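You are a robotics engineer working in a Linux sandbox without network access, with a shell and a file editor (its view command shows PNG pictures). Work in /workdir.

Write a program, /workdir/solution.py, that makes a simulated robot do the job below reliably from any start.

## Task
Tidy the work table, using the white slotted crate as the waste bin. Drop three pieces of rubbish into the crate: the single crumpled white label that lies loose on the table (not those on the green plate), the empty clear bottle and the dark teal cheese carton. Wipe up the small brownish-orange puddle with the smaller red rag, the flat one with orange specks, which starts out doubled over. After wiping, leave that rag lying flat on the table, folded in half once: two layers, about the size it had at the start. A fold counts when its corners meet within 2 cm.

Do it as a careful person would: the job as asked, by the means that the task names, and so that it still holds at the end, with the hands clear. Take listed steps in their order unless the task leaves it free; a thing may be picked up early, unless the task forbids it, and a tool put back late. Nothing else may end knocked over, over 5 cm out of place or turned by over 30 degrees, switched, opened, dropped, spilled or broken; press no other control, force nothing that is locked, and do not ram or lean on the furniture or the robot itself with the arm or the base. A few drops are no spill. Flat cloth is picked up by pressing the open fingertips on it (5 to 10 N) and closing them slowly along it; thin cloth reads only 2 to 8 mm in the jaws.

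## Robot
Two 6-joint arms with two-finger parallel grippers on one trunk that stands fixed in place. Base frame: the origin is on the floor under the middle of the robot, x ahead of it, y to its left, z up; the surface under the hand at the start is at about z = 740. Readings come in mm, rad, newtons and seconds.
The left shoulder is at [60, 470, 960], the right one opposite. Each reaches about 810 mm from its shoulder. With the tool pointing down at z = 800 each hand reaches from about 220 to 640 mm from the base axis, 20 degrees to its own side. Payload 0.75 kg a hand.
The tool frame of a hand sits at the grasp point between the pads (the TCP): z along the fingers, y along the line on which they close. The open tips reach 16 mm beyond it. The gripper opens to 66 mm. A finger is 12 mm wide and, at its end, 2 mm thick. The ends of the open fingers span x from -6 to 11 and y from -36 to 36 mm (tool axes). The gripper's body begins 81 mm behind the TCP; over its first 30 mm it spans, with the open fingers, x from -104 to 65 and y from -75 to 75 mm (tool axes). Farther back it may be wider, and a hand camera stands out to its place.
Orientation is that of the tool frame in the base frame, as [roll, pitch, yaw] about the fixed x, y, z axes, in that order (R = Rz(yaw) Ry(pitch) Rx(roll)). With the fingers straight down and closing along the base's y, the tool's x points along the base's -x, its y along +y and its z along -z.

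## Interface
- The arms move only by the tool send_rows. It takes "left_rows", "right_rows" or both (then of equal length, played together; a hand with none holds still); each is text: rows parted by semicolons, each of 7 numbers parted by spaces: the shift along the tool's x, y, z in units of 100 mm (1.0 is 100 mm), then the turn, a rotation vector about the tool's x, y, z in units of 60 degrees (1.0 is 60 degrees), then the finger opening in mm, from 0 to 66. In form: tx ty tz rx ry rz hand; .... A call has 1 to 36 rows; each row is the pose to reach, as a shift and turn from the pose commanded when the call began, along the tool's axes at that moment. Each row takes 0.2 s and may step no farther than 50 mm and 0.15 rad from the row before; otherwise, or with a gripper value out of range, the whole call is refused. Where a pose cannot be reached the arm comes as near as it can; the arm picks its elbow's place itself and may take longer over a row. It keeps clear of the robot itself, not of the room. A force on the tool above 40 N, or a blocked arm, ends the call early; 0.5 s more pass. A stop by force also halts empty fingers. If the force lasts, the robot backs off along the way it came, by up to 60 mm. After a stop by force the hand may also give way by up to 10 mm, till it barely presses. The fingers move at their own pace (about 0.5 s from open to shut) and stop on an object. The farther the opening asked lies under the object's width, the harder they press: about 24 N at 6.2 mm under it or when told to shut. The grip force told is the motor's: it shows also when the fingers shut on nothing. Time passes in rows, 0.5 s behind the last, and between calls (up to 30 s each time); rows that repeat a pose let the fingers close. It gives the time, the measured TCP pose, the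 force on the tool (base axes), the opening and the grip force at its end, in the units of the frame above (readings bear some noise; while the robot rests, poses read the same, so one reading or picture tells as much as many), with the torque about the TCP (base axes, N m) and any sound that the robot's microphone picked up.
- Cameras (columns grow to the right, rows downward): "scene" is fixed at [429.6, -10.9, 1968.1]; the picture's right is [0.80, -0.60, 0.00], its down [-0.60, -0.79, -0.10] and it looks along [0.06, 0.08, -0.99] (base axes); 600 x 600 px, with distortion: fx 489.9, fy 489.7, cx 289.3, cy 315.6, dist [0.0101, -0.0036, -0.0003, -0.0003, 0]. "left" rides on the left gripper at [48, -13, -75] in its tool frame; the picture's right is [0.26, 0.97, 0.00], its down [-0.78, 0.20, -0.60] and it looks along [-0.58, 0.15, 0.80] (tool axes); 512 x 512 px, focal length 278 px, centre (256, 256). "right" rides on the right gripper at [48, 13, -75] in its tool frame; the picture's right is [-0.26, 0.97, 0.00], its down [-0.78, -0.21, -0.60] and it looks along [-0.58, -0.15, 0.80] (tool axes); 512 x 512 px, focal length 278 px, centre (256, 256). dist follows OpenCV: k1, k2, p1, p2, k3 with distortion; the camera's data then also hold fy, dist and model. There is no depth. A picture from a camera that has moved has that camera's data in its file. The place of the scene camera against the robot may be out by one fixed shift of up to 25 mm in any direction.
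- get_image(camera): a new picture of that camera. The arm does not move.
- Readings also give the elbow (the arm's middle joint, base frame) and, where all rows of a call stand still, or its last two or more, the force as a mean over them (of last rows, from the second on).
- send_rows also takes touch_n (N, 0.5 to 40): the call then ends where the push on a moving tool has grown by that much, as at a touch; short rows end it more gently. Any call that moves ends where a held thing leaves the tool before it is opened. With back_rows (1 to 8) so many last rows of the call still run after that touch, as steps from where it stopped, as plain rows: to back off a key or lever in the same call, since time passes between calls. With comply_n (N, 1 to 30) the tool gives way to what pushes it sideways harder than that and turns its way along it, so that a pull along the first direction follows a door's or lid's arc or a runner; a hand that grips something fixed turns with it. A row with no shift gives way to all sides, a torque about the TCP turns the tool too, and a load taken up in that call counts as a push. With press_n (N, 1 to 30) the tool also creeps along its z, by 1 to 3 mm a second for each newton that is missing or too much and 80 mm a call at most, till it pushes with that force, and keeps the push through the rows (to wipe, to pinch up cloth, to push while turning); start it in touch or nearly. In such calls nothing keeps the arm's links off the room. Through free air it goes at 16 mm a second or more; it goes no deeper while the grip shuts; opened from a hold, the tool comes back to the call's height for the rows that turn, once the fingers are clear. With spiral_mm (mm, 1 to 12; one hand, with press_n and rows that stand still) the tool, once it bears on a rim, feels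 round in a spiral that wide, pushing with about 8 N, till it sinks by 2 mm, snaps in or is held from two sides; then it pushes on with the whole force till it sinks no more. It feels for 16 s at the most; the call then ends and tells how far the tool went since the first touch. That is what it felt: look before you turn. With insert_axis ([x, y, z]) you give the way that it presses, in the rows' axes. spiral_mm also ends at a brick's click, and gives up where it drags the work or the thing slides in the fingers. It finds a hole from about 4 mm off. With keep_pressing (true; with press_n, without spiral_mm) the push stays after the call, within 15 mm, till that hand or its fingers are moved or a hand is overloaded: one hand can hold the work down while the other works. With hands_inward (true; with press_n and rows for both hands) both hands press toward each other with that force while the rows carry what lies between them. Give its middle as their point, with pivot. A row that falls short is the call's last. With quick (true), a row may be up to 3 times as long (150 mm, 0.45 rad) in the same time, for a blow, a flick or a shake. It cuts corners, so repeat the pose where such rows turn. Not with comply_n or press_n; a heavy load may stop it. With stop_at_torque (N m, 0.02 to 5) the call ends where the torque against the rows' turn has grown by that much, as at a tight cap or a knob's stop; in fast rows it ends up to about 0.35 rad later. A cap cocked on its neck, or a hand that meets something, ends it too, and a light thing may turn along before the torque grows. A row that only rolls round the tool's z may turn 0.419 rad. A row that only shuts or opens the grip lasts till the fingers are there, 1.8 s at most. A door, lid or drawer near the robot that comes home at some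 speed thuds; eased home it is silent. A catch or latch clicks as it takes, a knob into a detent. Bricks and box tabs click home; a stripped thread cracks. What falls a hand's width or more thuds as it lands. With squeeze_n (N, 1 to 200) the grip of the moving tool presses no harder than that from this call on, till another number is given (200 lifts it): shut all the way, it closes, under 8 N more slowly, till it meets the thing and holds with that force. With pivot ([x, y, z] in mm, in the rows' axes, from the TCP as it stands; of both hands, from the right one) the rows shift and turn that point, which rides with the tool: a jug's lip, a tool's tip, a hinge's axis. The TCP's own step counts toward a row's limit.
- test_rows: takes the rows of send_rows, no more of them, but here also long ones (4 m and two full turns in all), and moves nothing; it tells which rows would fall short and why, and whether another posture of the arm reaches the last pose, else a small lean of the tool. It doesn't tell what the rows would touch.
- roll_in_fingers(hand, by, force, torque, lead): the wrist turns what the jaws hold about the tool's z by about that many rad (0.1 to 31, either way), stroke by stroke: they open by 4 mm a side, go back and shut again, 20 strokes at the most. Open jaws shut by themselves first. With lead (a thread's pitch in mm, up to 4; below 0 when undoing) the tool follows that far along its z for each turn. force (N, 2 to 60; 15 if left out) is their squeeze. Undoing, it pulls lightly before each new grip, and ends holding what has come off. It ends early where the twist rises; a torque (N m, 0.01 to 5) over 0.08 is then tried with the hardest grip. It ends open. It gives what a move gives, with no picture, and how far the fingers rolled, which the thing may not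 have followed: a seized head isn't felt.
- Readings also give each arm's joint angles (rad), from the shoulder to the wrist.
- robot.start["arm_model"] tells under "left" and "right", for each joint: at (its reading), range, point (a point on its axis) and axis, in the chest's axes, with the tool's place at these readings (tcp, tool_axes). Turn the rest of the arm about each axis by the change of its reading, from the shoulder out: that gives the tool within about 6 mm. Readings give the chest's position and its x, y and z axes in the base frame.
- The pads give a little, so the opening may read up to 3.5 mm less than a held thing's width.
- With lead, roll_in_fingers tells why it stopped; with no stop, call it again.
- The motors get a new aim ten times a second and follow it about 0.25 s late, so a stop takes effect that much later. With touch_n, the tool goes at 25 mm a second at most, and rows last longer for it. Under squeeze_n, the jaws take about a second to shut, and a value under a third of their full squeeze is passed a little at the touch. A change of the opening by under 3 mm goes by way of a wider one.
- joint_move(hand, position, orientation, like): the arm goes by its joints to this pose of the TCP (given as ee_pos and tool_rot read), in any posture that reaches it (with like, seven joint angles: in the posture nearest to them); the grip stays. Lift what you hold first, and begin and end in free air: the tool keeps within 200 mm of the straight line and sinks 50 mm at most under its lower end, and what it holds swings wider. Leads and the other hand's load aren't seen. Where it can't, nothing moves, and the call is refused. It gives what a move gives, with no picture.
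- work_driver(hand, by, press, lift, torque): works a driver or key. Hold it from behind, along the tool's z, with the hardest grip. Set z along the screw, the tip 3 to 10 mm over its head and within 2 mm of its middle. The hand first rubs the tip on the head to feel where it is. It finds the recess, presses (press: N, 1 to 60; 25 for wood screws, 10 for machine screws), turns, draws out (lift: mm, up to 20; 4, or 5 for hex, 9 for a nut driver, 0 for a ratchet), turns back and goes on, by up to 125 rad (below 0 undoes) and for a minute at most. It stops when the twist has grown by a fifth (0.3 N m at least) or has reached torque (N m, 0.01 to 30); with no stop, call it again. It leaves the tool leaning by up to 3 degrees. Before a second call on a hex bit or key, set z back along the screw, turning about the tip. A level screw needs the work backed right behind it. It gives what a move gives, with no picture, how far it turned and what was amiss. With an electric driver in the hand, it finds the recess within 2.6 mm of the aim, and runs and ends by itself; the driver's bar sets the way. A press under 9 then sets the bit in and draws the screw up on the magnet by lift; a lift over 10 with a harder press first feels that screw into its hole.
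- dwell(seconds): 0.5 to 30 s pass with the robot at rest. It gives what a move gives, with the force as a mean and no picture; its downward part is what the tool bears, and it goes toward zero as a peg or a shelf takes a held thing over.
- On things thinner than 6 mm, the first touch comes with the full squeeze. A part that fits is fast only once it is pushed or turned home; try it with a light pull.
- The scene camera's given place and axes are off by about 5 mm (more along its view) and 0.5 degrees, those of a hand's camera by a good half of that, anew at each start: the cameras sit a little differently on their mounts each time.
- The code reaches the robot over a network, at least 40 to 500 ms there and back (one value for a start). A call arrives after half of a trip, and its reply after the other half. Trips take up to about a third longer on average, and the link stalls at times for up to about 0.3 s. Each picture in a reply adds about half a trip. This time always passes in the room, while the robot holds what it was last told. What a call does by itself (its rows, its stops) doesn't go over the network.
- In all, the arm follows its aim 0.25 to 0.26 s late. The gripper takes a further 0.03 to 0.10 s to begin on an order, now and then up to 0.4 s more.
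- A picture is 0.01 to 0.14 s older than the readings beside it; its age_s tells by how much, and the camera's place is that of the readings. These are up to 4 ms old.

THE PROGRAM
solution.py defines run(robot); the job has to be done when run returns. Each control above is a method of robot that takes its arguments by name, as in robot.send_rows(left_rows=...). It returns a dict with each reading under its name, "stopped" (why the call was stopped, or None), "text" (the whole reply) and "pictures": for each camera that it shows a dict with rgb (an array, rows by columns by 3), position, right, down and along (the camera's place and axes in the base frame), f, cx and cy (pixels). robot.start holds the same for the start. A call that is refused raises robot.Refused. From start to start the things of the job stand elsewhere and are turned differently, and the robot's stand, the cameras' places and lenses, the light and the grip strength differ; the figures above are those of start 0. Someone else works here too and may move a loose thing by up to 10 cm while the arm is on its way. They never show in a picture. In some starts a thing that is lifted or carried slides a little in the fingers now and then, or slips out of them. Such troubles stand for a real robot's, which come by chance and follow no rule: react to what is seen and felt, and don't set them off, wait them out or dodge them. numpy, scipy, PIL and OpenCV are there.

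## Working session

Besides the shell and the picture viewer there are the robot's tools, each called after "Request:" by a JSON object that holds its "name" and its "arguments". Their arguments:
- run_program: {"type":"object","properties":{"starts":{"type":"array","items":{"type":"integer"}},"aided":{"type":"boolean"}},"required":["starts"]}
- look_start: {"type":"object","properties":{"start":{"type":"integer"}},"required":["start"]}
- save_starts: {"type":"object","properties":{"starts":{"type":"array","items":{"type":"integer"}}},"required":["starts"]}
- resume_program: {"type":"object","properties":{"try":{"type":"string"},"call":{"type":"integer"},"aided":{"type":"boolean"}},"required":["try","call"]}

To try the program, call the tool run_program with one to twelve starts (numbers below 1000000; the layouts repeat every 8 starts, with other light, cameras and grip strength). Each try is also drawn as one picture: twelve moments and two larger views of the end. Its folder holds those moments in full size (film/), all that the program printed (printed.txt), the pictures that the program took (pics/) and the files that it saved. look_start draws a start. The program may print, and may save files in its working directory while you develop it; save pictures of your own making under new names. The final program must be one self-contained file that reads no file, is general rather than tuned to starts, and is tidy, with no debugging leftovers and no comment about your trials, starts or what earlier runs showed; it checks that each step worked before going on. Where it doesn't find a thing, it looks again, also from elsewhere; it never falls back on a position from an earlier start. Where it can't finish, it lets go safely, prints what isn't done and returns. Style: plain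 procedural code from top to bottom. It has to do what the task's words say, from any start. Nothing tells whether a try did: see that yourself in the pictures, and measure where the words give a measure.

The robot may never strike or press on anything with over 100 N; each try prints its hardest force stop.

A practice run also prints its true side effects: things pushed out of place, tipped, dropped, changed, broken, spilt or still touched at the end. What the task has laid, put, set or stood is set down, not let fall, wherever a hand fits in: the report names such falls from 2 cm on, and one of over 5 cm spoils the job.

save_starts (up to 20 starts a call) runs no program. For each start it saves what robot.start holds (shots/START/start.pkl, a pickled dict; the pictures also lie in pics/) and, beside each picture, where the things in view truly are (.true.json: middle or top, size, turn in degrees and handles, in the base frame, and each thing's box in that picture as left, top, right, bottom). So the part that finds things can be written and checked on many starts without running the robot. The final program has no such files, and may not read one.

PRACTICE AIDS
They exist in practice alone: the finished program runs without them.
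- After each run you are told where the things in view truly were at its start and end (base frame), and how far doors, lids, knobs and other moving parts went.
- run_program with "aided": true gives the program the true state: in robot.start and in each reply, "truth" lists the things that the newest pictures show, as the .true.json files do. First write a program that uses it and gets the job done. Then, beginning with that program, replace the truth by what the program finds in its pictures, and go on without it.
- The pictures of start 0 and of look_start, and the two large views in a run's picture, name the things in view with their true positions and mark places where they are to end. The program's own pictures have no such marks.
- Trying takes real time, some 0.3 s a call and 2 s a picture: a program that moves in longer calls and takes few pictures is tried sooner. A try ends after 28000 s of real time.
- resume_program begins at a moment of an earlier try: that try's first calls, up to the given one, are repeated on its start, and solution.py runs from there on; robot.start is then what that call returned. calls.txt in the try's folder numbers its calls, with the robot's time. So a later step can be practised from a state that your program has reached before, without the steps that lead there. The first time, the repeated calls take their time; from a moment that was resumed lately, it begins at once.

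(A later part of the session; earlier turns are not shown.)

```bash
cd /workdir && cat p_motion.py
```

```text
"""Tidy the work table: bin the rubbish, wipe up the puddle, leave the rag folded.

Lengths are in mm and angles in degrees, in the robot's base frame. A pose is a 4 x 4 matrix.
"""
import functools
import itertools

import cv2
import numpy as np
from scipy.ndimage import binary_fill_holes
from scipy.optimize import least_squares
from scipy.spatial.transform import Rotation

TABLE = 740.0
TIP = 16.0                      # the fingertips lie this far beyond the TCP
OPEN = 66.0
UPPER_ARM, FOREARM, HAND = 305.8, 300.0, 200.0
JOINT_LOW = np.radians([-170, -85, 20, -100, 14, -170])
JOINT_HIGH = np.radians([170, 80.5, 162, 100, 124, 170])
CRATE, CRATE_INSIDE = (461.0, 323.0), (415.0, 280.0)        # sides of its rim and of its floor
CRATE_FLOOR, CRATE_TOP = TABLE + 6, TABLE + 145
BOTTLE_TOP, BOTTLE_AXIS = TABLE + 157, TABLE + 24           # standing and lying
HANDLES = (0.43, 0.55, 0.31, 0.7, 0.84)     # how far along the fold the upper layer may be pinched
INSET = 9.1                     # pinched nearer to its edge, the upper layer escapes; farther in, both layers come
CARTON_FACES = ((122, 58, 35), (122, 35, 58), (58, 35, 122))    # sides of the top face, and its height
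SAFE = 955.0                    # a hand at this height passes over all on the table
STAND_EDGE = 188.0              # the robot's own stand overhangs the table this far
WORK_MIDDLE, WORK_HALF = np.array([430.0, 90.0]), (270, 440)
CRATE_AREA_MIDDLE, CRATE_AREA_HALF = np.array([650.0, 200.0]), (260, 420)
DOWN = np.array([0.0, 0.0, -1.0])

STATE = {}                      # the robot, its last reply, and what is known of each arm
KNOWN = {}                      # where the things are


class Trouble(Exception):
    """A step cannot be done."""


# ---------------------------------------------------------------- geometry

def heading(angle):
    return np.array([np.cos(np.radians(angle)), np.sin(np.radians(angle))])


def bearing(vector):
    return np.degrees(np.arctan2(vector[1], vector[0]))


def wrap(angle, period=360):
    return (angle + period / 2) % period - period / 2


def length(vector):
    return float(np.linalg.norm(vector))


def turning(vector):
    return Rotation.from_rotvec(vector, degrees=True).as_matrix()


def make_pose(point, axes):
    pose = np.eye(4)
    pose[:3, :3], pose[:3, 3] = axes, point
    return pose


def leaning(lean):
    return turning([lean[1], -lean[0], 0])


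def pose_at(xy, z, yaw, lean=(0, 0)):
    """Fingers down, hand camera looking along `yaw`; the fingers then lean along the vector `lean`."""
    axes = leaning(lean) @ turning([0, 0, yaw]) @ np.diag([-1.0, 1.0, -1.0])
    return make_pose([xy[0], xy[1], z], axes)


def shifted(pose, xy=(0, 0), z=0):
    return make_pose(pose[:3, 3] + [xy[0], xy[1], z], pose[:3, :3])


def joints(hand, pose):
    """Waist, upper arm, elbow and wrist angles for a pose, be they within their limits or not."""
    axes = STATE[hand]['twist'].T @ pose[:3, :3]
    x, y, z = pose[:3, 3] - HAND * axes[:, 2] - STATE[hand]['shoulder']
    cosine = np.clip((x * x + y * y + z * z - UPPER_ARM ** 2 - FOREARM ** 2) / (2 * UPPER_ARM * FOREARM), -1, 1)
    bend = np.arccos(cosine)
    upper = np.arctan2(np.hypot(x, y), z) - np.arctan2(FOREARM * np.sin(bend), UPPER_ARM + FOREARM * cosine)
    waist = np.arctan2(y, x)
    wrist = Rotation.from_euler('ZY', [waist, upper + bend]).inv() * Rotation.from_matrix(axes)
    return np.r_[waist, upper, bend, wrist.as_euler('ZYZ')]


def allowed(angles):
    return np.all((angles > JOINT_LOW) & (angles < JOINT_HIGH))


def pose_of_joints(hand, angles):
    waist, upper, bend = angles[:3]
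    forearm = Rotation.from_euler('ZY', [waist, upper + bend])
    tool = forearm * Rotation.from_euler('ZYZ', angles[3:])
    point = (Rotation.from_euler('ZY', [waist, upper]).apply([0, 0, UPPER_ARM])
             + forearm.apply([0, 0, FOREARM]) + tool.apply([0, 0, HAND]))
    return make_pose(STATE[hand]['shoulder'] + point, STATE[hand]['twist'] @ tool.as_matrix())


def outward(hand, xy):
    return bearing(np.asarray(xy) - STATE[hand]['shoulder'][:2])


def can_reach(hand, pose, spare):
    """Whether the arm can take the pose, and one a little farther out and lower too."""
    farther = shifted(pose, spare * heading(outward(hand, pose[:2, 3])), -spare)
    return allowed(joints(hand, pose)) and allowed(joints(hand, farther))


# ---------------------------------------------------------------- motion

def begin(robot):
    STATE.update(robot=robot, reply=robot.start, white={})
    KNOWN.clear()
    KNOWN.update({'binned': [], 'seen in crate': set(), 'not done': {}, 'label roll': np.zeros(2)})
    for hand in ('left', 'right'):
        shoulder = np.add(robot.start['chest position'], robot.start['arm_model'][hand]['point'][1])
        STATE[hand] = {'shoulder': shoulder, 'twist': np.eye(3), 'mount': np.zeros(3), 'lag': np.zeros(3),
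                       'grip': width(hand), 'brightest': 0}
        STATE[hand]['aim'] = measured(hand)
        STATE[hand]['in_camera'] = np.linalg.inv(camera_pose(robot.start['pictures'][hand])) @ measured(hand)


def camera_pose(picture):
    return make_pose(picture['position'], np.transpose([picture['right'], picture['down'], picture['along']]))


def measured(hand):
    axes = Rotation.from_euler('xyz', STATE['reply'][hand + '_tool_rot']).as_matrix()
    return make_pose(STATE['reply'][hand + '_ee_pos'], STATE[hand]['twist'] @ axes)


def place(hand):
    return np.array(STATE['reply'][hand + '_ee_pos'])


def width(hand):
    return STATE['reply'][hand + '_grip_width']


def aim(hand):
    return STATE[hand]['aim']


def play(hand, poses, grip=None, hold=0, **options):
    """Send the hand through the poses while the fingers go to `grip`. True if nothing stopped it."""
    arm = STATE[hand]
    grips = np.linspace(arm['grip'], arm['grip'] if grip is None else grip, len(poses) + 1)[1:]
    steps = list(zip(poses, grips)) + [(poses[-1], grips[-1])] * hold
    sunk = 0.0
    for first in range(0, len(steps), 24):
        batch = [(shifted(pose, z=sunk), opening) for pose, opening in steps[first:first + 24]]
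        axes = arm['twist'].T @ arm['aim'][:3, :3]
        rows = [np.r_[axes.T @ (pose - arm['aim'])[:3, 3] / 100,
                      Rotation.from_matrix(arm['aim'][:3, :3].T @ pose[:3, :3]).as_rotvec(degrees=True) / 60,
                      np.clip(opening, 0, OPEN)] for pose, opening in batch]
        if 'press_n' in options:
            options['insert_axis'] = (axes.T @ DOWN).tolist()
        text = ';'.join(' '.join(f'{value:.5f}' for value in row) for row in rows)
        reply = STATE['reply'] = STATE['robot'].send_rows(**{hand + '_rows': text}, **options)
        arm['aim'], arm['grip'] = batch[-1]
        if reply['stopped'] or 'out of reach' in reply['text']:
            arm['aim'] = measured(hand)
            return False
        if 'press_n' in options:
            creep = place(hand)[2] - 16 - arm['aim'][2, 3]      # pressing leaves the aim under the hand
            arm['aim'], sunk = shifted(arm['aim'], z=creep), sunk + creep
    return True


def slide(hand, goal, grip=None, step=30, rows=1, **options):
    """Move in a straight line, at most `step` mm a row."""
    start = aim(hand)
    shift = (goal - start)[:3, 3]
    turn = Rotation.from_matrix(goal[:3, :3] @ start[:3, :3].T).as_rotvec(degrees=True)
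    count = int(np.ceil(max(rows, length(shift) / step, length(turn) / 7)))
    poses = [make_pose(start[:3, 3] + share * shift, turning(share * turn) @ start[:3, :3])
             for share in np.arange(1, count + 1) / count]
    return play(hand, poses, grip, **options)


def nudge(hand, xy=(0, 0), z=0, **options):
    return slide(hand, shifted(aim(hand), xy, z), **options)


def swing(hand, goal, grip=None, step=40):
    """Move through free air by the joints, no lower than the straight line."""
    first, last = joints(hand, aim(hand)), joints(hand, goal)
    for count in range(1, 200):
        poses = [aim(hand)]
        for share in np.arange(1, count + 1) / count:
            pose = pose_of_joints(hand, first + share * (last - first))
            poses.append(shifted(pose, z=max(0, aim(hand)[2, 3] * (1 - share) + goal[2, 3] * share - pose[2, 3])))
        if all(length((b - a)[:3, 3]) < step and length((b - a)[:3, :3]) < 0.19 for a, b in zip(poses, poses[1:])):
            break
    return play(hand, poses[1:], grip)


def press(hand, force):
    """Creep straight down until the fingertips bear with this force."""
    for turn in range(5):
        height = place(hand)[2]
        nudge(hand, rows=8, press_n=force)
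        if turn and abs(place(hand)[2] - height) < 0.7:
            break


def rise(hand, height, **options):
    """Let off the sideways lag of the joints, then go straight up."""
    here = place(hand)
    slide(hand, make_pose([here[0], here[1], aim(hand)[2, 3]], aim(hand)[:3, :3]))
    return slide(hand, make_pose(here + [0, 0, height + 8], aim(hand)[:3, :3]), **options)


def tips_on(xy, z, yaw, lean=(0, 0)):
    """The pose that puts the middle of the fingertips at this place."""
    pose = pose_at(xy, z, yaw, lean)
    return make_pose(pose[:3, 3] - TIP * pose[:3, 2], pose[:3, :3])


def against_creep(hand, pose, creep):
    """The shift that makes up for the soft arm, which slips outwards by `creep` as it goes straight down."""
    return -creep * heading(outward(hand, pose[:2, 3]))


def come_down(hand, pose, clearance, within=1.5):
    """Arrive this far above the pose. Coming in along the same slope each time, the joints trail alike."""
    arm, out = STATE[hand], outward(hand, pose[:2, 3])
    run_in = -14 * heading(out) + 10 * heading(out + 90)
    for _ in range(4):
        goal = shifted(pose, arm['lag'][:2], clearance + arm['lag'][2])
        slide(hand, shifted(goal, run_in, 42))
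        if not slide(hand, goal, step=15):
            return False
        miss = pose[:3, 3] + [0, 0, clearance] - place(hand)
        arm['lag'] = np.clip(arm['lag'] + miss, -16, 16)
        if length(miss[:2]) < within and abs(miss[2]) < 7:
            break
    return True
```

```bash
cd /workdir && cat p_vision.py
```

```text
# ---------------------------------------------------------------- cameras

def look(camera):
    """Take a picture. Its colours are scaled so that the table's white is 1."""
    picture = STATE['robot'].get_image(camera=camera)['pictures'][camera]
    colours = np.float32(picture['rgb'])
    view = {'camera': camera, 'position': np.array(picture['position']),
            'axes': np.array([picture['right'], picture['down'], picture['along']]),
            'lens': np.array([[picture['f'], 0, picture['cx'] - 0.5],
                              [0, picture.get('fy', picture['f']), picture['cy'] - 0.5], [0, 0, 1]]),
            'dist': np.array(picture.get('dist', np.zeros(5)), float), 'colours': colours}
    if camera != 'scene':
        tool = camera_pose(picture) @ STATE[camera]['in_camera']
        view.update(tcp=tool[:3, 3], tool=tool[:3, :3])
    if camera not in STATE['white']:
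        samples = from_above(view, plot([430, 0], 230, 5)) if camera == 'scene' else colours[::4, ::4]
        samples = samples[np.isfinite(samples[..., 0])]
        darkest = samples.min(axis=1)
        STATE['white'][camera] = np.median(samples[darkest >= np.percentile(darkest, 70)], axis=0)
    view['colours'] = colours / STATE['white'][camera]
    if camera != 'scene':
        if width(camera) > OPEN - 1:
            STATE[camera]['brightest'] = np.maximum(STATE[camera]['brightest'], view['colours'].max(axis=2))
        hide_fingers(view, width(camera))
    return view


def hide_fingers(view, opening):
    tool = STATE[view['camera']]['twist'] @ view['tool']
    sections = ((TIP, (-7, 10), (-1, 4)), (-48, (-30, 20), (-1, 44)), (-76, (-60, -5), (-1, 50)))
    for side in (1, -1):
        corners = [[x, side * (opening / 2 + y), z] for z, xs, ys in sections for x in xs for y in ys]
        outline = pixels(view, view['tcp'] + corners @ tool.T)
        hull = cv2.convexHull(np.int32(outline[np.isfinite(outline[:, 0])]))
        cv2.fillConvexPoly(view['colours'], hull, (np.nan,) * 3)


def stance(view):
    """Place and axes of the camera, put right by what has been learnt of its arm."""
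    if view['camera'] == 'scene':
        return view['position'], view['axes']
    arm = STATE[view['camera']]
    lever = view['position'] - view['tcp'] + view['tool'] @ arm['mount']
    return view['tcp'] + arm['twist'] @ lever, view['axes'] @ arm['twist'].T


def pixels(view, points):
    position, axes = stance(view)
    x, y, depth = np.moveaxis((points - position) @ axes.T, -1, 0)
    depth = np.where(depth > 10, depth, np.nan)
    x, y = x / depth, y / depth
    square = x * x + y * y
    scale = 1 + square * (view['dist'][0] + square * view['dist'][1])
    return np.stack([x * scale, y * scale], axis=-1) * np.diag(view['lens'])[:2] + view['lens'][:2, 2]


def plot(middle, half, step, angle=0):
    """A grid of places round `middle`. Its columns run along the heading `angle`."""
    half = np.broadcast_to(half, 2)
    along, across = np.meshgrid(np.arange(-half[0], half[0], step), np.arange(-half[1], half[1], step))
    return middle + along[..., None] * heading(angle) + across[..., None] * heading(angle + 90)


def search_grid(middle, half):
    """The spacing and the grid for a search: coarse for the whole table, fine for a part of it."""
    step = 1.5 if np.max(half) > 300 else 0.75
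    return step, plot(middle, half, step)


def from_above(view, grid, z=TABLE):
    """The colours that the view has at the grid's places at height z; NaN outside the picture."""
    points = np.dstack([grid, np.broadcast_to(z, grid.shape[:2])])
    where = np.nan_to_num(pixels(view, points), nan=-9).clip(-9, 9999).astype(np.float32)
    return cv2.remap(view['colours'], where, None, cv2.INTER_LINEAR, borderValue=(np.nan,) * 3)


def blur(image, sigma):
    """Smooth the part of the image that was seen."""
    seen = np.isfinite(image)
    total, weight = (cv2.GaussianBlur(np.float32(part), (0, 0), sigma) for part in (np.nan_to_num(image), seen))
    return np.where(seen, total / (weight + 1e-6), np.nan).astype(np.float32)


def disc(radius):
    return cv2.getStructuringElement(cv2.MORPH_ELLIPSE, (2 * int(radius) + 1,) * 2)


def grown(mask, radius):
    """The mask grown by so many cells, or shrunk if the radius is negative."""
    return (cv2.dilate if radius > 0 else cv2.erode)(np.uint8(mask), disc(abs(radius))) > 0


def patches(mask, grid):
    """The mask's connected parts with their holes filled, largest first."""
    cell = length(grid[0, 1] - grid[0, 0]) ** 2
    found = []
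    for contour in cv2.findContours(np.uint8(mask), cv2.RETR_EXTERNAL, cv2.CHAIN_APPROX_NONE)[0]:
        if len(contour) > 8:
            inside = cv2.drawContours(np.zeros(mask.shape, np.uint8), [contour], 0, 1, -1) > 0
            outline = np.float32(grid[contour[:, 0, 1], contour[:, 0, 0]])
            middle, sides, angle = cv2.minAreaRect(outline)
            found.append({'mask': inside, 'outline': outline, 'area': inside.sum() * cell,
                          'middle': np.array(middle), 'centre': grid[inside].mean(axis=0),
                          'long': max(sides), 'short': min(sides),
                          'angle': angle if sides[0] > sides[1] else angle + 90})
    return sorted(found, key=lambda patch: -patch['area'])


def surround(patch, step, inner, outer):
    """The mask of the band between these two distances from a patch."""
    distance = step * cv2.distanceTransform(np.uint8(~patch['mask']), cv2.DIST_L2, 3)
    return (distance > inner) & (distance < outer)


def watch_pose(hand, xy, z, height, yaw):
    """The pose that shows a place, clear of the fingers, from a camera that high above it."""
    out = heading(outward(hand, xy))
    for lean in range(0, 56, 2):
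        axes = pose_at(xy, z, yaw, lean * out)[:3, :3]
        sight = axes @ [-0.135, 0, 1]
        pose = make_pose(np.r_[xy, z] + sight * height / sight[2] - axes @ [48, 0, -75], axes)
        if can_reach(hand, pose, 10):
            return pose
    return None


def across_picture(hand, xy, angle):
    """The outward yaw that lays a line of this heading across the hand camera's picture."""
    out = outward(hand, xy)
    return out + wrap(angle + (105 if hand == 'right' else 75) - out, 180)


def find_fingertips(view):
    """Learn how the camera sits on its mount from the open fingertips, which are dark in all its pictures."""
    arm = STATE[view['camera']]
    finger = grown(grown(blur(arm['brightest'], 0.8) < 0.55, -1), 1)
    rows, columns = np.nonzero(finger)
    dark = np.c_[columns, rows]
    tips = view['tcp'] + np.array([[6, -OPEN / 2, TIP], [6, OPEN / 2, TIP]]) @ (arm['twist'] @ view['tool']).T
    seen = []
    for expected, inward in zip(pixels(view, tips), (1, -1)):
        near = dark[np.linalg.norm(dark - expected, axis=1) < 36]
        if not 150 < len(near) < 2600:
            return
        seen.append(near[np.argmax(near @ [0.7 * inward, -1])])

    def miss(mount):
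        arm['mount'] = mount
        return np.r_[(pixels(view, tips) - seen).ravel(), 0.3 * mount]

    before = arm['mount']
    fit = least_squares(miss, np.zeros(3))
    arm['mount'] = fit.x if np.abs(fit.fun[:4]).max() < 4 and length(fit.x) < 13 else before


def level(hand, views, thing, finder, shade, border, slope):
    """Learn the hand's true tilt from two views of a flat thing: a tilt strains one against the other.

    The piece that is compared reaches `border` beyond the thing, whose top sinks by `slope` across it.
    """
    arm = STATE[hand]
    before, match = arm['twist'], 0
    offsets = plot(np.zeros(2), np.array([thing['long'], thing['short']]) / 2 + border + 16, 0.5, thing['angle'])
    z = thing['z'] + slope * offsets @ heading(thing['angle'] + 90)
    for _ in range(3):
        found = [finder(view, thing['middle'], thing['long'] / 2 + 80) for view in views]
        if not all(found):
            break
        first, second = (np.nan_to_num(shade(from_above(view, seen[0]['middle'] + offsets, z)))
                         for view, seen in zip(views, found))
        first = first[32:-32, 32:-32]
        shift = cv2.minMaxLoc(cv2.matchTemplate(second, first, cv2.TM_CCOEFF_NORMED))[3]
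        warp = np.float32([[1, 0, shift[0]], [0, 1, shift[1]]])
        try:
            match, warp = cv2.findTransformECC(first, second, warp, cv2.MOTION_AFFINE, (3, 80, 1e-6), None, 5)
        except cv2.error:
            match = 0
            break
        one, other = (stance(view)[0] for view in views)
        strain = complex(warp[0, 0] - warp[1, 1], warp[0, 1] + warp[1, 0]) * complex(*heading(2 * thing['angle']))
        tilt = np.degrees(1) * strain * ((one[2] + other[2]) / 2 - thing['z']) / complex(*(other - one)[:2])
        arm['twist'] = turning([tilt.imag, -tilt.real, 0]) @ arm['twist']
    if match < 0.85 or arm['twist'][2, 2] < np.cos(np.radians(9)):
        arm['twist'] = before
        return False
    arm['aim'] = make_pose(arm['aim'][:3, 3], arm['twist'] @ before.T @ arm['aim'][:3, :3])
    return True


# ---------------------------------------------------------------- rag and puddle

def redness(colours):
    return (colours[..., 0] - colours[..., 1:].max(axis=-1)) / (colours[..., 0] + 0.1)


def tan(colours):
    return (colours[..., 0] - colours[..., 2]) / (colours[..., 0] + 0.1)


def find_rag(view, middle, half):
    """Flat red rags, smallest first: the outline, and the end and heading of the straight, folded edge."""
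    _, grid = search_grid(middle, half)
    colours = from_above(view, grid, TABLE + 3)
    found = []
    for patch in patches(grown(grown(redness(colours) > 0.4, -2), 2), grid):
        if 7000 < patch['area'] < 24000 and 150 < patch['long'] < 260 and patch['short'] < 125:
            outline = patch['outline']
            sides = []
            for angle in (patch['angle'], patch['angle'] + 180):
                depth = outline @ heading(angle - 90)
                sides.append((outline[depth < depth.min() + 6], angle))
            edge, angle = max(sides, key=lambda side: len(side[0]))
            line = cv2.fitLine(edge, cv2.DIST_HUBER, 0, 0.01, 0.01).ravel()
            angle += wrap(bearing(line) - angle, 180)
            along, across = heading(angle), heading(angle - 90)
            origin = line[2:] + along * ((outline - line[2:]) @ along).min()
            found.append(dict(patch, angle=angle, along=along, across=across, origin=origin, z=TABLE + 3))
    return sorted(found, key=lambda rag: rag['area'])


def bare(colours):
    """Where the colours are those of the bare table, in light or in shade."""
    return (np.ptp(colours, axis=-1) < 0.1) & (colours.min(axis=-1) > 0.55)


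def find_puddle(view, middle, half):
    """Small brownish patches that have bare table round them, nearest first."""
    step, grid = search_grid(middle, half)
    colours = blur(from_above(view, grid), 1)
    wet = (tan(colours) > 0.09) & (redness(colours) > -0.02) & (redness(colours) < 0.25) & (colours[..., 1] > 0.35)
    found = []
    for patch in patches(grown(grown(grown(wet, 3 / step), -5 / step), 2 / step), grid):
        if 500 < patch['area'] < 4000 and patch['long'] < 90:
            if bare(colours)[surround(patch, step, 6, 14)].mean() > 0.6:
                found.append(dict(patch, z=TABLE))
    return sorted(found, key=lambda patch: length(patch['middle'] - middle))


def flap_edge(view, grid, shadowed=False):
    """The free edge of the rag's upper layer, a thin dark line along the grid: rows of x, y.

    Where the fingers cast their soft shadows, only what is darker than both of its sides counts.
    """
    colours = from_above(view, grid, TABLE + 3)
    cloth = grown(redness(colours) > 0.2, -2 if shadowed else -5)
    speck = grown(redness(blur(colours, 1)) < np.median(redness(colours)[cloth]) - 0.05, 2)
    weight = np.float32(cloth & ~speck)
    light = weight * np.log(np.nan_to_num(colours[..., 0]) + 0.02)
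    covers = [cv2.GaussianBlur(weight, (0, 0), 3, sigmaY=sigma) + 1e-3 for sigma in (6, 1.2)]
    wide, thin = (cv2.GaussianBlur(light, (0, 0), 3, sigmaY=sigma) / cover for sigma, cover in zip((6, 1.2), covers))
    if shadowed:
        sides = np.pad(np.where(covers[1] > 0.5, thin, np.nan), ((3, 3), (0, 0)), constant_values=np.nan)
        wide = (sides[6:] + sides[:-6]) / 2
    score = np.nan_to_num((wide - thin) * weight).clip(-0.01, 0.03)
    steps = np.zeros(score.shape, int)
    total = score[:, 0]
    for column in range(1, score.shape[1]):
        options = np.stack([np.r_[-9, total[:-1]] - 0.003, total, np.r_[total[1:], -9] - 0.003])
        steps[:, column], total = options.argmax(axis=0) - 1, options.max(axis=0) + score[:, column]
    row, edge = int(total.argmax()), []
    for column in range(score.shape[1] - 1, -1, -1):
        if cloth[row, column]:
            edge.append(grid[row, column])
        row += steps[row, column]
    return np.array(edge[::-1])


def drift(old, new, spot, z, shade):
    """How far what lies round a spot is in the new view from where the old one has it; None if unlike."""
    around, near = (blur(shade(from_above(view, plot(spot, half, 0.5), z)), 1.5)
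                    for view, half in ((old, 95), (new, 60)))
    seen = grown(np.isfinite(near), -3)
    if seen.sum() < 5000:
        return None
    cost = cv2.matchTemplate(np.nan_to_num(around), np.nan_to_num(near), cv2.TM_SQDIFF, mask=np.float32(seen))
    least, _, where, _ = cv2.minMaxLoc(cost / seen.sum())
    return 35 - 0.5 * np.array(where) if least < 0.3 * near[seen].var() else None
```

```bash
cd /workdir && cat x_ne.py; echo ------; cat dbg.py; echo ------; cat mkres.py; echo -----; cat x_rag.py; echo ----; cat hv.py; echo
```

```text
def _run(robot):
    tag=restore(robot); KNOWN.update({'not done':{}}); look('right')
    c=np.array(TR['small rag']['centre'][:2])
    rag=seek('right',find_rag,dict(middle=c,z=743,angle=350,long=210)); print(tag,_gaps())
    for k in range(2):
        c0=np.array(TR['small rag']['own_corners']); F=np.array([rag['along'],rag['across']]).T
        n=len(NOTE); spot=rag['origin']+26*rag['along']+49*rag['across']
        r=pull_upper_layer('right',rag['view'],spot,rag['angle']-40,-10*rag['along']-2*rag['across'],4)
        rag=seek('right',find_rag,rag)
        print(r,[x.split('->')[1].strip()[-14:] for x in NOTE[n:] if 'inset' in x or 'shut' in x],((np.array(TR['small rag']['own_corners'])-c0)[:,:2]@F).ravel().round(),_gaps())
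        if r==1: break
------


import pickle, time as _t
np.set_printoptions(suppress=True,precision=1,linewidth=200)
LOG=[]; TR={}; NOTE=[]
class Spy:
    def __init__(s,r): s.r=r; s.start=r.start; s.Refused=r.Refused; s.note(r.start,'start',{})
    def note(s,r,n,k):
        TR.update({t['name']:t for t in r.get('truth',[])})
        LOG.append(dict(r,call=n,args=k,arms={h:{q:np.copy(STATE[h][q]) for q in('aim','twist','mount','lag')} for h in('left','right') if h in STATE and 'aim' in STATE[h]}))
        if r.get('stopped') or 'out of reach' in r.get('text',''): NOTE.append('  ! %d %s'%(len(LOG)-1,str(r.get('stopped') or 'out of reach')[:90]))
    def __getattr__(s,n):
        def f(**k):
            r=getattr(s.r,n)(**k); s.note(r,n,k); return r
        return f
def _brief(x):
    if isinstance(x,dict) and 'over' in x: return 'seen %s'%np.linalg.norm(x['over']-x['under'],axis=1).round()
    if isinstance(x,dict): return '{%s}'%' '.join('%s=%s'%(k,np.round(x[k],1)) for k in('middle','long','short','angle','z') if k in x)
    if isinstance(x,np.ndarray): return ('P%s z%s'%(x[:3,3].round(),(x[:3,2]*100).round()) if x.shape==(4,4) else str(x.round(1)) if x.size<5 else 'arr')
    if isinstance(x,float): return '%.1f'%x
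    if isinstance(x,tuple): return ' '.join(map(_brief,x))
    return getattr(x,'__name__',str(x))[:20]
def _true(n):
    t=TR.get(n); return '' if t is None else str(np.array(t['centre']).astype(int))
def _gaps():
    t=TR.get('small rag')
    if not t: return ''
    C=np.array(t['own_corners']); u=heading(bearing(C[3]-C[0])+11); F=np.array([u,[u[1],-u[0]]]).T
    return 'TRUE %s = %s top %d open %s'%(((C[[1,2]]-C[[0,3]])[:,:2]@F).ravel().round(),np.linalg.norm(C[[1,2]]-C[[0,3]],axis=1).round(),t['top_z'],t['lies_open'])
def _trace(name,extra=lambda a:''):
    f=globals()[name]
    def g(*a,**k):
        r=f(*a,**k); NOTE.append('%d t%.0f %s(%s) -> %s %s'%(len(LOG)-1,STATE['reply']['t'],name,' '.join(_brief(x) for x in a[:2] if not isinstance(x,(dict,np.ndarray))),_brief(r),extra(a))); return r
    g.__name__=name; globals()[name]=g
_N={'find_label':'crumpled label','find_bottle':'empty bottle','find_carton':'cheese carton','find_rag':'small rag','label':'crumpled label','bottle':'empty bottle','carton':'cheese carton'}
_trace('seek',lambda a:_true(_N.get(a[1].__name__)))
_trace('calibrate',lambda a:'%s %s'%(Rotation.from_matrix(STATE[a[0]]['twist']).as_rotvec(degrees=True),STATE[a[0]]['mount']))
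_trace('locate_crate',lambda a:_brief(KNOWN['crate'])+_true('slotted crate'))
for _n in('best_grip','label_shift','drift','pose_in_crate','crate_has_moved','crate_has_gained','level','land','still_wet','inset','label_stayed'): _trace(_n)
for _n in('take_label','take_bottle','take_carton','lower','shut'): _trace(_n,lambda a:'at %s w %s g %s'%(place(a[0]),width(a[0]),STATE['reply'][a[0]+'_grip_force']))
_trace('put_in_crate',lambda a:_true(_N[a[1]]))
for _n in('fold_marks','marks_now','pull_upper_layer'): _trace(_n,lambda a:_gaps())
_run=run
def run(robot):
    try: _run(Spy(robot))
    finally:
        pickle.dump(LOG,open('log.pkl','wb')); open('note.txt','w').write('\n'.join(NOTE)+'\n'); print(_gaps(),'calls',len(LOG),'cpu',int(_t.process_time()))
------
# usage: mkres.py body.py run:k [run:k ...] -> solution.py that restores the program's state after call k (picked by the resumed time)
import pickle,sys,os,numpy as np
from scipy.spatial.transform import Rotation as R
S={}
for a in sys.argv[2:]:
    run,k=a.split(':'); k=int(k); L=pickle.load(open('runs/'+run+'/log.pkl','rb')); arms={}
    for h in('left','right'):
        arms[h]={q:np.array(v).tolist() for q,v in L[k+1]['arms'][h].items()}
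        arms[h]['shoulder']=np.add(L[0]['chest position'],L[0]['arm_model'][h]['point'][1]).tolist()
        p=L[0]['pictures'][h]; C=np.eye(4); C[:3,:3]=np.transpose([p['right'],p['down'],p['along']]); C[:3,3]=p['position']; P=np.eye(4); P[:3,:3]=R.from_euler('xyz',L[0][h+'_tool_rot']).as_matrix(); P[:3,3]=L[0][h+'_ee_pos']; arms[h]['in_camera']=(np.linalg.inv(C)@P).tolist()
        g=[float(r['args'][h+'_rows'].split()[-1]) for r in L[:k+1] if h+'_rows' in r['args']]; arms[h]['grip']=g[-1] if g else 66
    S[L[k]['t']]=(a,arms)
head='''

SAVED=%r
def restore(robot):
    tag,arms=SAVED[min(SAVED,key=lambda t:abs(t-robot.start['t']))]
    STATE.update(robot=robot,reply=robot.start,white={}); KNOWN['binned']=[]
    for h,a in arms.items(): STATE[h]=dict({q:np.array(v) for q,v in a.items()},grip=a['grip'],brightest=0)
    return tag
'''%S
open('/tmp/head.py','w').write(head); os.system('./mk.sh dbg.py /tmp/head.py '+sys.argv[1])
-----


def _run(robot):
    begin(robot); park('left')
    try:
        wipe_puddle(); fold_rag()
    except Trouble as t: print('TROUBLE',t)
    print(' '.join(n.split('->')[1].split('TRUE')[0].split('] w')[-1].strip() +('|' if 'pull_upper' in n else '') for n in NOTE if 'pull_upper' in n or 'shut(' in n or 'inset(' in n))
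----
# usage: hv.py run... -> hover close-ups of near-end landings with the traced edge
from off import *
import re
ims=[]
for run in sys.argv[1:]:
    N=open(run+'/note.txt').read(); D={int(a):np.array(b.split(),float) for a,b in re.findall(r'(\d+) t\d+ drift\(\) -> \[([^\]]*)\]',N)}; S=[int(a) for a in re.findall(r'(\d+) t\d+ seek',N)]; k=0
    for i,v,T in replay(run,'right'):
        if i in S: rag=find_rag(v,np.array(T['small rag']['centre'][:2]),180)[0]; spot0=rag['origin']+26*rag['along']+49*rag['across']; o=heading(rag['angle']-130)
        if i not in D or k>=5: continue
        k+=1; spot=spot0+D[i]; A=STATE['right']['twist']@v['tool']
        g=plot(spot,(38,26),.3,bearing(o)+90); C=from_above(v,g,743); R=np.nan_to_num(C[...,0]); med=np.nanmedian(R[redness(C)>.4]); im=img(np.dstack([(R/med-.55)/.8]*3),255); im[~(redness(C)>.25)]=(120,60,0)
        near=heading(bearing(A[:,0])); e=flap_edge(v,plot(spot+11.5*near,(23.5,13),.5,bearing(near)),shadowed=True)
        for p in cell(g,e)[::4]: cv2.circle(im,tuple(p),0,(0,0,255),-1)
        cv2.circle(im,tuple(cell(g,spot)[0]),2,(0,255,0),-1)
        ims.append(tag(im,'%d %s e%.1f'%(i,D[i],edge_beyond(v,spot,A,o))))
sheet(ims,5)
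```

```bash
cd /workdir && cat p_job.py
```

```text
# ---------------------------------------------------------------- searching

def travel(hand, goal, grip=None):
    """Go to a pose through free air."""
    if goal is None:
        raise Trouble('the place is out of reach')
    if not any(swing(hand, goal, grip) for _ in range(3)):
        raise Trouble(f'the {hand} arm is held up')


def rest_pose(hand):
    side = 1 if hand == 'left' else -1
    return pose_at([310, 540 * side], 1020, 15 * side)


def park(hand):
    travel(hand, rest_pose(hand))


def watch(hand, xy, z, height, angle=None, grip=OPEN):
    """Look at a place from above, with a line of heading `angle` across the picture."""
    yaw = outward(hand, xy) if angle is None else across_picture(hand, xy, angle)
    pose = watch_pose(hand, xy, z, height, yaw)
    if pose is None:
        pose = watch_pose(hand, xy, z, height, outward(hand, xy))
    travel(hand, pose, grip)
    return look(hand)


def wide_views(hand):
    """The scene camera's view with the arm out of the way, then the hand's views from across the table."""
    park(hand)
    yield look('scene')
    side = 1 if hand == 'left' else -1
    for x, y in ((300, 240), (300, -20), (420, -20), (420, 240), (540, 240), (520, 20), (220, 150), (380, 480)):
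        yield watch(hand, np.array([x, y * side]), TABLE, 385, 90)


def off_crate(things):
    crate = KNOWN.get('crate')
    return [thing for thing in things if not crate or beyond(thing['middle'], crate['middle'], crate['angle'], CRATE) > 0]


def seek(hand, finder, hint=None):
    """Find a thing on the table and look at it from straight above; None if it is nowhere."""
    tried = []
    for view in itertools.chain([None] if hint else [], wide_views(hand)):
        for guess in [hint] if view is None else off_crate(finder(view, WORK_MIDDLE, WORK_HALF)):
            if any(length(guess['middle'] - spot) < 20 for spot in tried):
                continue
            for within in (12, 20, 30):
                height = max(TABLE + 295 - guess['z'], 215)
                angle = guess['angle'] if guess['long'] > 65 else None
                if watch_pose(hand, guess['middle'], guess['z'], height, outward(hand, guess['middle'])) is None:
                    break
                close = watch(hand, guess['middle'], guess['z'], height, angle)
                found = off_crate(finder(close, guess['middle'], 130 + guess['long'] / 2))
                if not found:
                    break
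                if length(found[0]['middle'] - guess['middle']) < within:
                    return dict(found[0], view=close)
                guess = found[0]
            if view is not None:
                tried.append(guess['middle'])
    return None


def calibrate(hand, thing, finder, shade, border, slope=0):
    """Learn the camera's mount and the hand's tilt from two views of a flat thing."""
    for offset, camera_z in ((55, TABLE + 295), (45, TABLE + 330)):
        spots = [thing['middle'] + side * heading(thing['angle']) for side in (-offset, offset)]
        views = [watch(hand, spot, thing['z'], camera_z - thing['z'], thing['angle']) for spot in spots]
        find_fingertips(views[-1])
        if level(hand, views, thing, finder, shade, border, slope):
            return


def watch_crate(middle):
    """Look at the crate's floor, most of all at the near half. None if it is out of reach."""
    out = outward('left', middle)
    spot = middle - 70 * heading(out)
    return None if watch_pose('left', spot, CRATE_FLOOR, 360, out) is None else watch('left', spot, CRATE_FLOOR, 360)


def locate_crate():
    """Find the crate's rim, then make sure of its middle from close by."""
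    for view in wide_views('left'):
        crate = find_crate(view, CRATE_AREA_MIDDLE, CRATE_AREA_HALF)
        close = crate and watch_crate(crate['middle'])
        hub = find_hub(close, crate['middle']) if close else None
        if hub is not None:
            KNOWN['crate'] = dict(crate, middle=hub, view=close, in_scene=crate if view['camera'] == 'scene' else None)
            return
    raise Trouble('the crate was not found')


def crate_has_gained(name):
    """Whether something new darkens the crate's floor since it was last looked at."""
    crate = KNOWN['crate']
    before, crate['view'] = crate['view'], watch_crate(crate['middle']) or crate['view']
    grid = plot(crate['middle'], np.divide(CRATE_INSIDE, 2) - 8, 1.0, crate['angle'])
    shades = np.log([from_above(view, grid, CRATE_FLOOR).mean(axis=-1) + 0.05 for view in (before, crate['view'])])
    shades[:, np.isnan(shades).any(axis=0)] = np.nan
    old, new = (np.nan_to_num(blur(shade, 2) - blur(shade, 25)) for shade in shades)
    limit = cv2.erode(old, disc(4)) - 0.08
    nudges = itertools.product(range(-16, 17, 4), repeat=2)
    darker = min((new < np.roll(limit, shift, (0, 1)) for shift in nudges), key=np.sum)
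    if name == 'label':     # it does not roll away from where it is laid
        darker &= np.linalg.norm(grid - KNOWN['binned'][-1][0], axis=-1) < 75
    return darker.sum() > 110


def crate_has_moved():
    """Whether the scene camera shows the crate elsewhere than before; if so, follow it."""
    crate = KNOWN['crate']
    old = crate['in_scene']
    new = old and find_crate(look('scene'), old['middle'], 130)
    if not new or new['score'] < 0.6 * old['score']:
        return False
    shift = new['middle'] - old['middle']
    if length(shift) < 14 and abs(wrap(new['angle'] - old['angle'], 180)) < 5:
        return False
    crate.update(middle=crate['middle'] + shift, angle=new['angle'], in_scene=new)
    KNOWN['binned'] = [(spot + shift, top) for spot, top in KNOWN['binned']]
    return True


# ---------------------------------------------------------------- room for the hand

def fence(middle, angle, sides, heights, margin):
    """Points round a rectangle at these heights: rows of x, y, z and the distance to keep."""
    corners = [middle + (a * sides[0] * heading(angle) + b * sides[1] * heading(angle + 90)) / 2
               for a, b in ((1, 1), (-1, 1), (-1, -1), (1, -1), (1, 1))]
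    ring = np.concatenate([np.linspace(a, b, int(length(b - a) / 10) + 2) for a, b in zip(corners, corners[1:])])
    return np.concatenate([np.c_[ring, np.tile([z, margin], (len(ring), 1))] for z in heights])


def column(xy, top, margin):
    return np.array([[*xy, z, margin] for z in np.arange(top, TABLE, -15)])


def crate_walls(margin):
    crate = KNOWN['crate']
    rings = [(CRATE, CRATE_TOP)] + [(np.add(CRATE_INSIDE, 16 - depth / 9), CRATE_TOP - depth) for depth in range(0, 130, 15)]
    return np.concatenate([fence(crate['middle'], crate['angle'], sides, [z], margin) for sides, z in rings])


def obstacles(but):
    """What the hand has to keep clear of while it takes one thing."""
    parts = [np.array([[STAND_EDGE, y, z, 15] for y in range(-600, 600, 20) for z in (770, 800, 833)])]
    if 'crate' in KNOWN:
        parts.append(crate_walls(20))
    carton, bottle = (KNOWN.get(name) if name != but else None for name in ('carton', 'bottle'))
    if carton:
        parts.append(fence(carton['middle'], carton['angle'], carton['sides'], np.arange(carton['z'], TABLE, -20), 7))
    if bottle and bottle['lying']:
        parts.append(fence(*lying_body(bottle), [TABLE + 20, TABLE + 45], 7))
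    elif bottle:
        parts.append(np.r_[column(bottle['middle'], BOTTLE_TOP - 17, 35), column(bottle['middle'], BOTTLE_TOP - 55, 43)])
    return parts


def lying_body(bottle):
    return bottle['middle'] + 70 * heading(bottle['angle']), bottle['angle'], (158, 50)


def clearance(pose, opening, points, load=None):
    """The room that the gripper, and what it holds, has beyond the distance to keep from the points."""
    half = opening / 2
    boxes = [((-8, -half - 5, -10), (11, half + 5, TIP)), ((-22, -half - 24, -45), (18, half + 24, -10)),
             ((-40, -half - 42, -75), (27, half + 42, -45)), ((-104, -75, -111), (65, 75, -75)),
             ((-22, -24, -230), (20, 24, -111))]
    if load is not None:
        boxes.append((load.min(axis=0), load.max(axis=0)))
    low, high = np.array(boxes).transpose(1, 0, 2)[:, :, None]
    local = (points[:, :3] - pose[:3, 3]) @ pose[:3, :3]
    return (np.maximum(low - local, local - high).max(axis=2) - points[:, 3]).min()


def best_grip(hand, name, point, depth, choices):
    """Of the choices (yaw, opening, cost), the most upright grip that is in reach and has room."""
    others = [points[np.linalg.norm(points[:, :2] - point[:2], axis=1) < 260] for points in obstacles(name)]
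    options = [(cost + abs(lean) + 4 * abs(roll), yaw, opening, lean, roll)
               for yaw, opening, cost in choices for lean in range(-40, 41, 4) for roll in (0, -6, 6, -12, 12)]
    best = (np.inf, None, None)
    for cost, yaw, opening, lean, roll in sorted(options):
        if cost >= best[0]:
            break
        pose = pose_at(point, point[2], yaw, lean * heading(yaw) + roll * heading(yaw + 90))
        pose[:3, 3] -= depth * pose[:3, 2]
        short = [0] + [max(0, -clearance(pose, opening, points)) for points in others if len(points)]
        cost += 4 * sum(short)
        if max(short) < 12 and cost < best[0] and all(can_reach(hand, shifted(pose, z=up), 10) for up in (0, 100)):
            best = (cost, pose, opening)
    if best[1] is None:
        raise Trouble(f'there is no room to take the {name}')
    return best[1:]


def raised(hand, pose, angle):
    """The pose with the whole arm swung up about the shoulder."""
    shoulder = STATE[hand]['shoulder']
    turn = turning(np.r_[angle * heading(outward(hand, pose[:2, 3]) - 90), 0])
    return make_pose(shoulder + turn @ (pose[:3, 3] - shoulder), turn @ pose[:3, :3])


def lowest(pose, load):
    return pose[2, 3] + (load @ pose[2, :3]).min()


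def below(pose, load):
    return (pose[:3, 3] + pose[:3, :3] @ load.mean(axis=0))[:2]


def pose_in_crate(hand, load, drops, least_lean):
    """A pose that holds the load low over the crate's floor, clear of the walls and of what lies there.

    Each of the drops is a height over the floor, the least room for it, and its cost.
    """
    crate = KNOWN['crate']
    points = np.concatenate([crate_walls(0)] + [column(spot, top - 30, 30) for spot, top in KNOWN['binned']])
    best = (-np.inf, None)
    for spot in plot(crate['middle'], np.divide(CRATE, 2) - 75, 16, crate['angle']).reshape(-1, 2):
        yaw = outward(hand, spot)
        tilted = [(lean, pose_at(spot, 0, yaw, lean * heading(yaw))) for lean in range(least_lean, 55, 3)]
        for (height, needed, cost), (spare, stretch) in itertools.product(drops, ((16, 0), (3, 10))):
            poses = ((lean, shifted(pose, z=CRATE_FLOOR + height - lowest(pose, load))) for lean, pose in tilted)
            lean, pose = next((option for option in poses if can_reach(hand, option[1], spare)), (0, None))
            if pose is None:
                continue
            near = points[np.linalg.norm(points[:, :2] - (pose[:2, 3] - 90 * pose[:2, 2]), axis=1) < 230]
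            footprint = np.float32(pose[:3, 3] + load @ pose[:3, :3].T)[:, :2]
            room = -beyond(footprint, crate['middle'], crate['angle'], CRATE_INSIDE).max() - 12
            if len(near):
                room = min(room, *(clearance(raised(hand, pose, up), 50, near, load) for up in (0, 3, 6, 10)))
            hull = cv2.convexHull(footprint.copy())
            apart = sum(min(-cv2.pointPolygonTest(hull, other.tolist(), True), 55) for other, _ in KNOWN['binned'])
            score = min(room, 30) + 2 * min(room, 8) + 0.9 * apart - 0.35 * lean - cost - stretch
            if room > needed and score > best[0]:
                best = (score, pose)
    if best[1] is None:
        raise Trouble('the crate is out of reach')
    return best[1]


# ---------------------------------------------------------------- taking and binning

def holds(hand):
    return 0.15 < width(hand) < OPEN - 3


def clear_above(hand, pose, top, load=np.array([[0, 0, TIP]])):
    """The pose over this one that has the fingertips, or the load, above `top`; straight up where it can be."""
    while lowest(pose, load) < top:
        higher = shifted(pose, z=10)
        pose = higher if can_reach(hand, higher, 4) else raised(hand, pose, 1)
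    return pose


def go_above(hand, pose, height, grip):
    """Go to a place at least so high over the pose, passing above all that stands on the table."""
    travel(hand, clear_above(hand, pose, max(pose[2, 3] + height, SAFE) - TIP - 5), grip)


def go_clear(hand, load=np.array([[0, 0, TIP]])):
    """Lift the hand, and its load, above all that stands on the table."""
    rise(hand, 25, step=12)
    slide(hand, clear_above(hand, aim(hand), SAFE - TIP, load), step=25)


def shut(hand, force):
    """Close the fingertips slowly along what they press on."""
    for _ in range(4):
        if nudge(hand, grip=0, rows=8, hold=3, press_n=force):
            return
        STATE[hand]['grip'] = width(hand)


def box_points(pose, middle, angle, sides, top):
    """The corners of a thing that stands on the table, in the axes of the hand that grips it."""
    corners = fence(middle, angle, sides, [TABLE, top], 0)[:, :3]
    return (corners - pose[:3, 3]) @ pose[:3, :3]


def take_label(hand, label):
    """Press the fingertips on the label and pinch it up. Held down so, it cannot spring away as it buckles."""
    choices = [(label['angle'] + turn, 26, 0.12 * abs(wrap(turn, 180))) for turn in range(0, 360, 10)]
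    pose, opening = best_grip(hand, 'label', np.r_[label['middle'], TABLE], TIP, choices)
    bearing_part = 2.5 - 6 * np.clip(pose[2, 0] / 0.2, -1, 1)       # leaning fingertips touch with one corner
    pose = shifted(pose, -bearing_part * pose[:2, 0])
    pose[:3, :3] = leaning(KNOWN['label roll']) @ pose[:3, :3]
    go_above(hand, pose, 120, OPEN)
    shift = label_shift(label, look(hand)) if come_down(hand, pose, 55, 5) else None
    if shift is None:
        return None
    nudge(hand, grip=opening, z=30)
    if not come_down(hand, shifted(pose, shift + against_creep(hand, pose, 2.5)), 24, 2):
        return None
    press(hand, 5)
    if place(hand)[2] > pose[2, 3] + 14:
        return None
    shut(hand, 5)
    return np.array([[x, y, z] for x in (-12, 12) for y in (-10, 10) for z in (0, TIP)])


def label_stayed(hand, label, closing):
    """Whether the label still lies on the table. If one finger dragged it along, the other is set lower next time."""
    found = find_label(watch(hand, label['middle'], label['z'], 290, grip=0), label['middle'], 130)
    dragged = (found[0]['middle'] - label['middle']) @ closing if found else 0
    if 4 < abs(dragged) < 25:
        KNOWN['label roll'] = np.clip(KNOWN['label roll'] - 2.5 * np.sign(dragged) * closing, -5, 5)
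    return bool(found)


def take_bottle(hand, bottle):
    """Grip the bottle by its cap, or by its body where it lies with the cap close to the crate."""
    out, crate = outward(hand, bottle['middle']), KNOWN['crate']
    if bottle['lying']:
        spots = [bottle['middle'] + along * heading(bottle['angle']) for along in (2, 60, 110)]
        spot = max(spots, key=lambda spot: min(beyond(spot, crate['middle'], crate['angle'], CRATE), 80))
        point, hover = np.r_[spot, BOTTLE_AXIS], 72
        choices = [(yaw, OPEN, abs(wrap(yaw - out)) / 20) for yaw in (bottle['angle'], bottle['angle'] + 180)]
    else:
        point, hover = np.r_[bottle['middle'], BOTTLE_TOP - 12], 62
        choices = [(out + turn, OPEN, abs(turn) / 10) for turn in range(-90, 91, 30)]
    pose, _ = best_grip(hand, 'bottle', point, 0, choices)
    go_above(hand, pose, 110, OPEN)
    come_down(hand, pose, hover, 5)
    caps = (lying_caps if bottle['lying'] else upright_caps)(look(hand), bottle['middle'], 90)
    shifts = [cap['middle'] - bottle['middle'] for cap in caps if length(cap['middle'] - bottle['middle']) < 25]
    if not shifts:
        return None
    shift = np.median(shifts, axis=0)
    pose = shifted(pose, shift)
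    if not (come_down(hand, pose, hover - 30, 3) and lower(hand, pose)):
        return None
    nudge(hand, grip=0, rows=5, hold=3)
    gripped = shifted(measured(hand), -shift)
    if bottle['lying']:     # it may swing down in the fingers
        return np.r_[box_points(gripped, *lying_body(bottle), TABLE + 48), [[0, 0, 150]]]
    return box_points(gripped, bottle['middle'], out, (50, 50), BOTTLE_TOP)


def take_carton(hand, carton):
    """Grip the carton across its width, which only just fits between the fingers."""
    out, depth = outward(hand, carton['middle']), min(carton['z'] - TABLE - 9, 36)
    choices = [(yaw, OPEN, abs(wrap(yaw - out)) / 20) for yaw in (carton['angle'], carton['angle'] + 180)]
    pose, _ = best_grip(hand, 'carton', np.r_[carton['middle'], carton['z'] - depth], TIP, choices)
    go_above(hand, pose, 140, OPEN)
    come_down(hand, pose, depth + 32, 4)
    shift = drift(carton['view'], look(hand), carton['middle'], carton['z'], print_shade)
    if shift is None:
        return None
    pose = shifted(pose, shift + against_creep(hand, pose, 4.5))
    for aside in (0, 3, -3):
        if come_down(hand, shifted(pose, aside * pose[:2, 1]), depth + 16, 1.5) and lower(hand, pose):
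            nudge(hand, grip=0, rows=4, hold=3)
            return box_points(measured(hand), carton['middle'] + shift, carton['angle'], carton['sides'], carton['z'])
        rise(hand, 20, step=10)
    return None


def lower(hand, pose):
    """Go straight down to the pose's height. False if the fingers land on something."""
    for _ in range(3):
        miss = pose[2, 3] - place(hand)[2]
        if miss > -4:
            return True
        if not nudge(hand, z=miss, step=8) or aim(hand)[2, 3] < place(hand)[2] - 26:
            break
    return place(hand)[2] < pose[2, 3] + 7


def put_in_crate(hand, name, load):
    """Carry the load over the crate, lower it and let go. False if it is lost on the way.

    Crushed paper springs away when it falls, and may be too thin to feel: it is always laid on the floor.
    """
    paper = name == 'label'
    drops = (((0, -28, 0), (40, -10, 120), (160, 5, 200)) if paper else
             ((25, 20, 0), (60, 18, 4), (100, 14, 11), (165, 8, 22)))
    for tries_left in (2, 1, 0):
        if not (paper or holds(hand)):
            return False
        pose = pose_in_crate(hand, load, drops, 36 if paper else 0)
        path = [shifted(pose, z=16 if paper else 0)]
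        while lowest(path[0], load) < SAFE - TIP:
            path.insert(0, raised(hand, path[0], 1.5))
        travel(hand, path[0])
        if tries_left and (crate_has_moved() or not (paper or holds(hand))):
            continue
        play(hand, path)
        if not tries_left or place(hand)[2] < path[-1][2, 3] + (22 if paper else 40):
            break
        KNOWN['binned'].append((below(pose, load), TABLE + 45))     # something is in the way there
        slide(hand, path[0], step=20)
    arrived = holds(hand)
    if paper:
        press(hand, 3)
    STATE[hand]['grip'] = min(width(hand), 56)
    nudge(hand, grip=30 if paper else OPEN, rows=8, hold=1)
    nudge(hand, grip=48 if paper else OPEN, rows=3)
    KNOWN['binned'].append((below(pose, load), BOTTLE_TOP + 6 if name == 'bottle' else TABLE + 45))
    for _ in range(3):
        back = [pose for pose in path[::-1] if pose[2, 3] > aim(hand)[2, 3]] or path[:1]
        if slide(hand, back[0], step=10) and play(hand, back):
            break
    return arrived


def bin_rubbish(name, finder, take):
    """Take one piece of rubbish to the crate; if it is missed or lost, look for it again."""
    hand = 'left'
    if 'crate' not in KNOWN:
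        locate_crate()
    for _ in range(6):
        thing = KNOWN[name] = seek(hand, finder, KNOWN.get(name))
        if thing is None and name in KNOWN['seen in crate']:
            return
        if thing is None:
            raise Trouble(f'the {name} is neither on the table nor to be seen in the crate')
        load = take(hand, thing)
        if load is None:
            go_clear(hand)
            continue
        go_clear(hand, load)
        if not holds(hand) and (name != 'label' or label_stayed(hand, thing, aim(hand)[:2, 1])):
            continue
        before = len(KNOWN['binned'])
        arrived = put_in_crate(hand, name, load)
        gained = crate_has_gained(name)
        if name == 'label' and not gained:      # it may cling to a finger
            del KNOWN['binned'][before:]
            nudge(hand, grip=0, rows=4)
            put_in_crate(hand, name, load)
            gained = crate_has_gained(name)
        if not gained:
            del KNOWN['binned'][before:]
            continue
        KNOWN['seen in crate'].add(name)
        if arrived or name == 'label':
            KNOWN[name] = None
            return
    raise Trouble(f'the {name} could not be carried to the crate')


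def survey():
    """Set up the left hand's camera, and find the crate and the things round the label."""
    park('right')
    carton = seek('left', find_carton)
    if carton:
        calibrate('left', carton, find_carton, print_shade, -6)
    locate_crate()
    find_fingertips(KNOWN['crate']['view'])
    KNOWN['carton'] = seek('left', find_carton, carton)
    KNOWN['bottle'] = seek('left', find_bottle)
```

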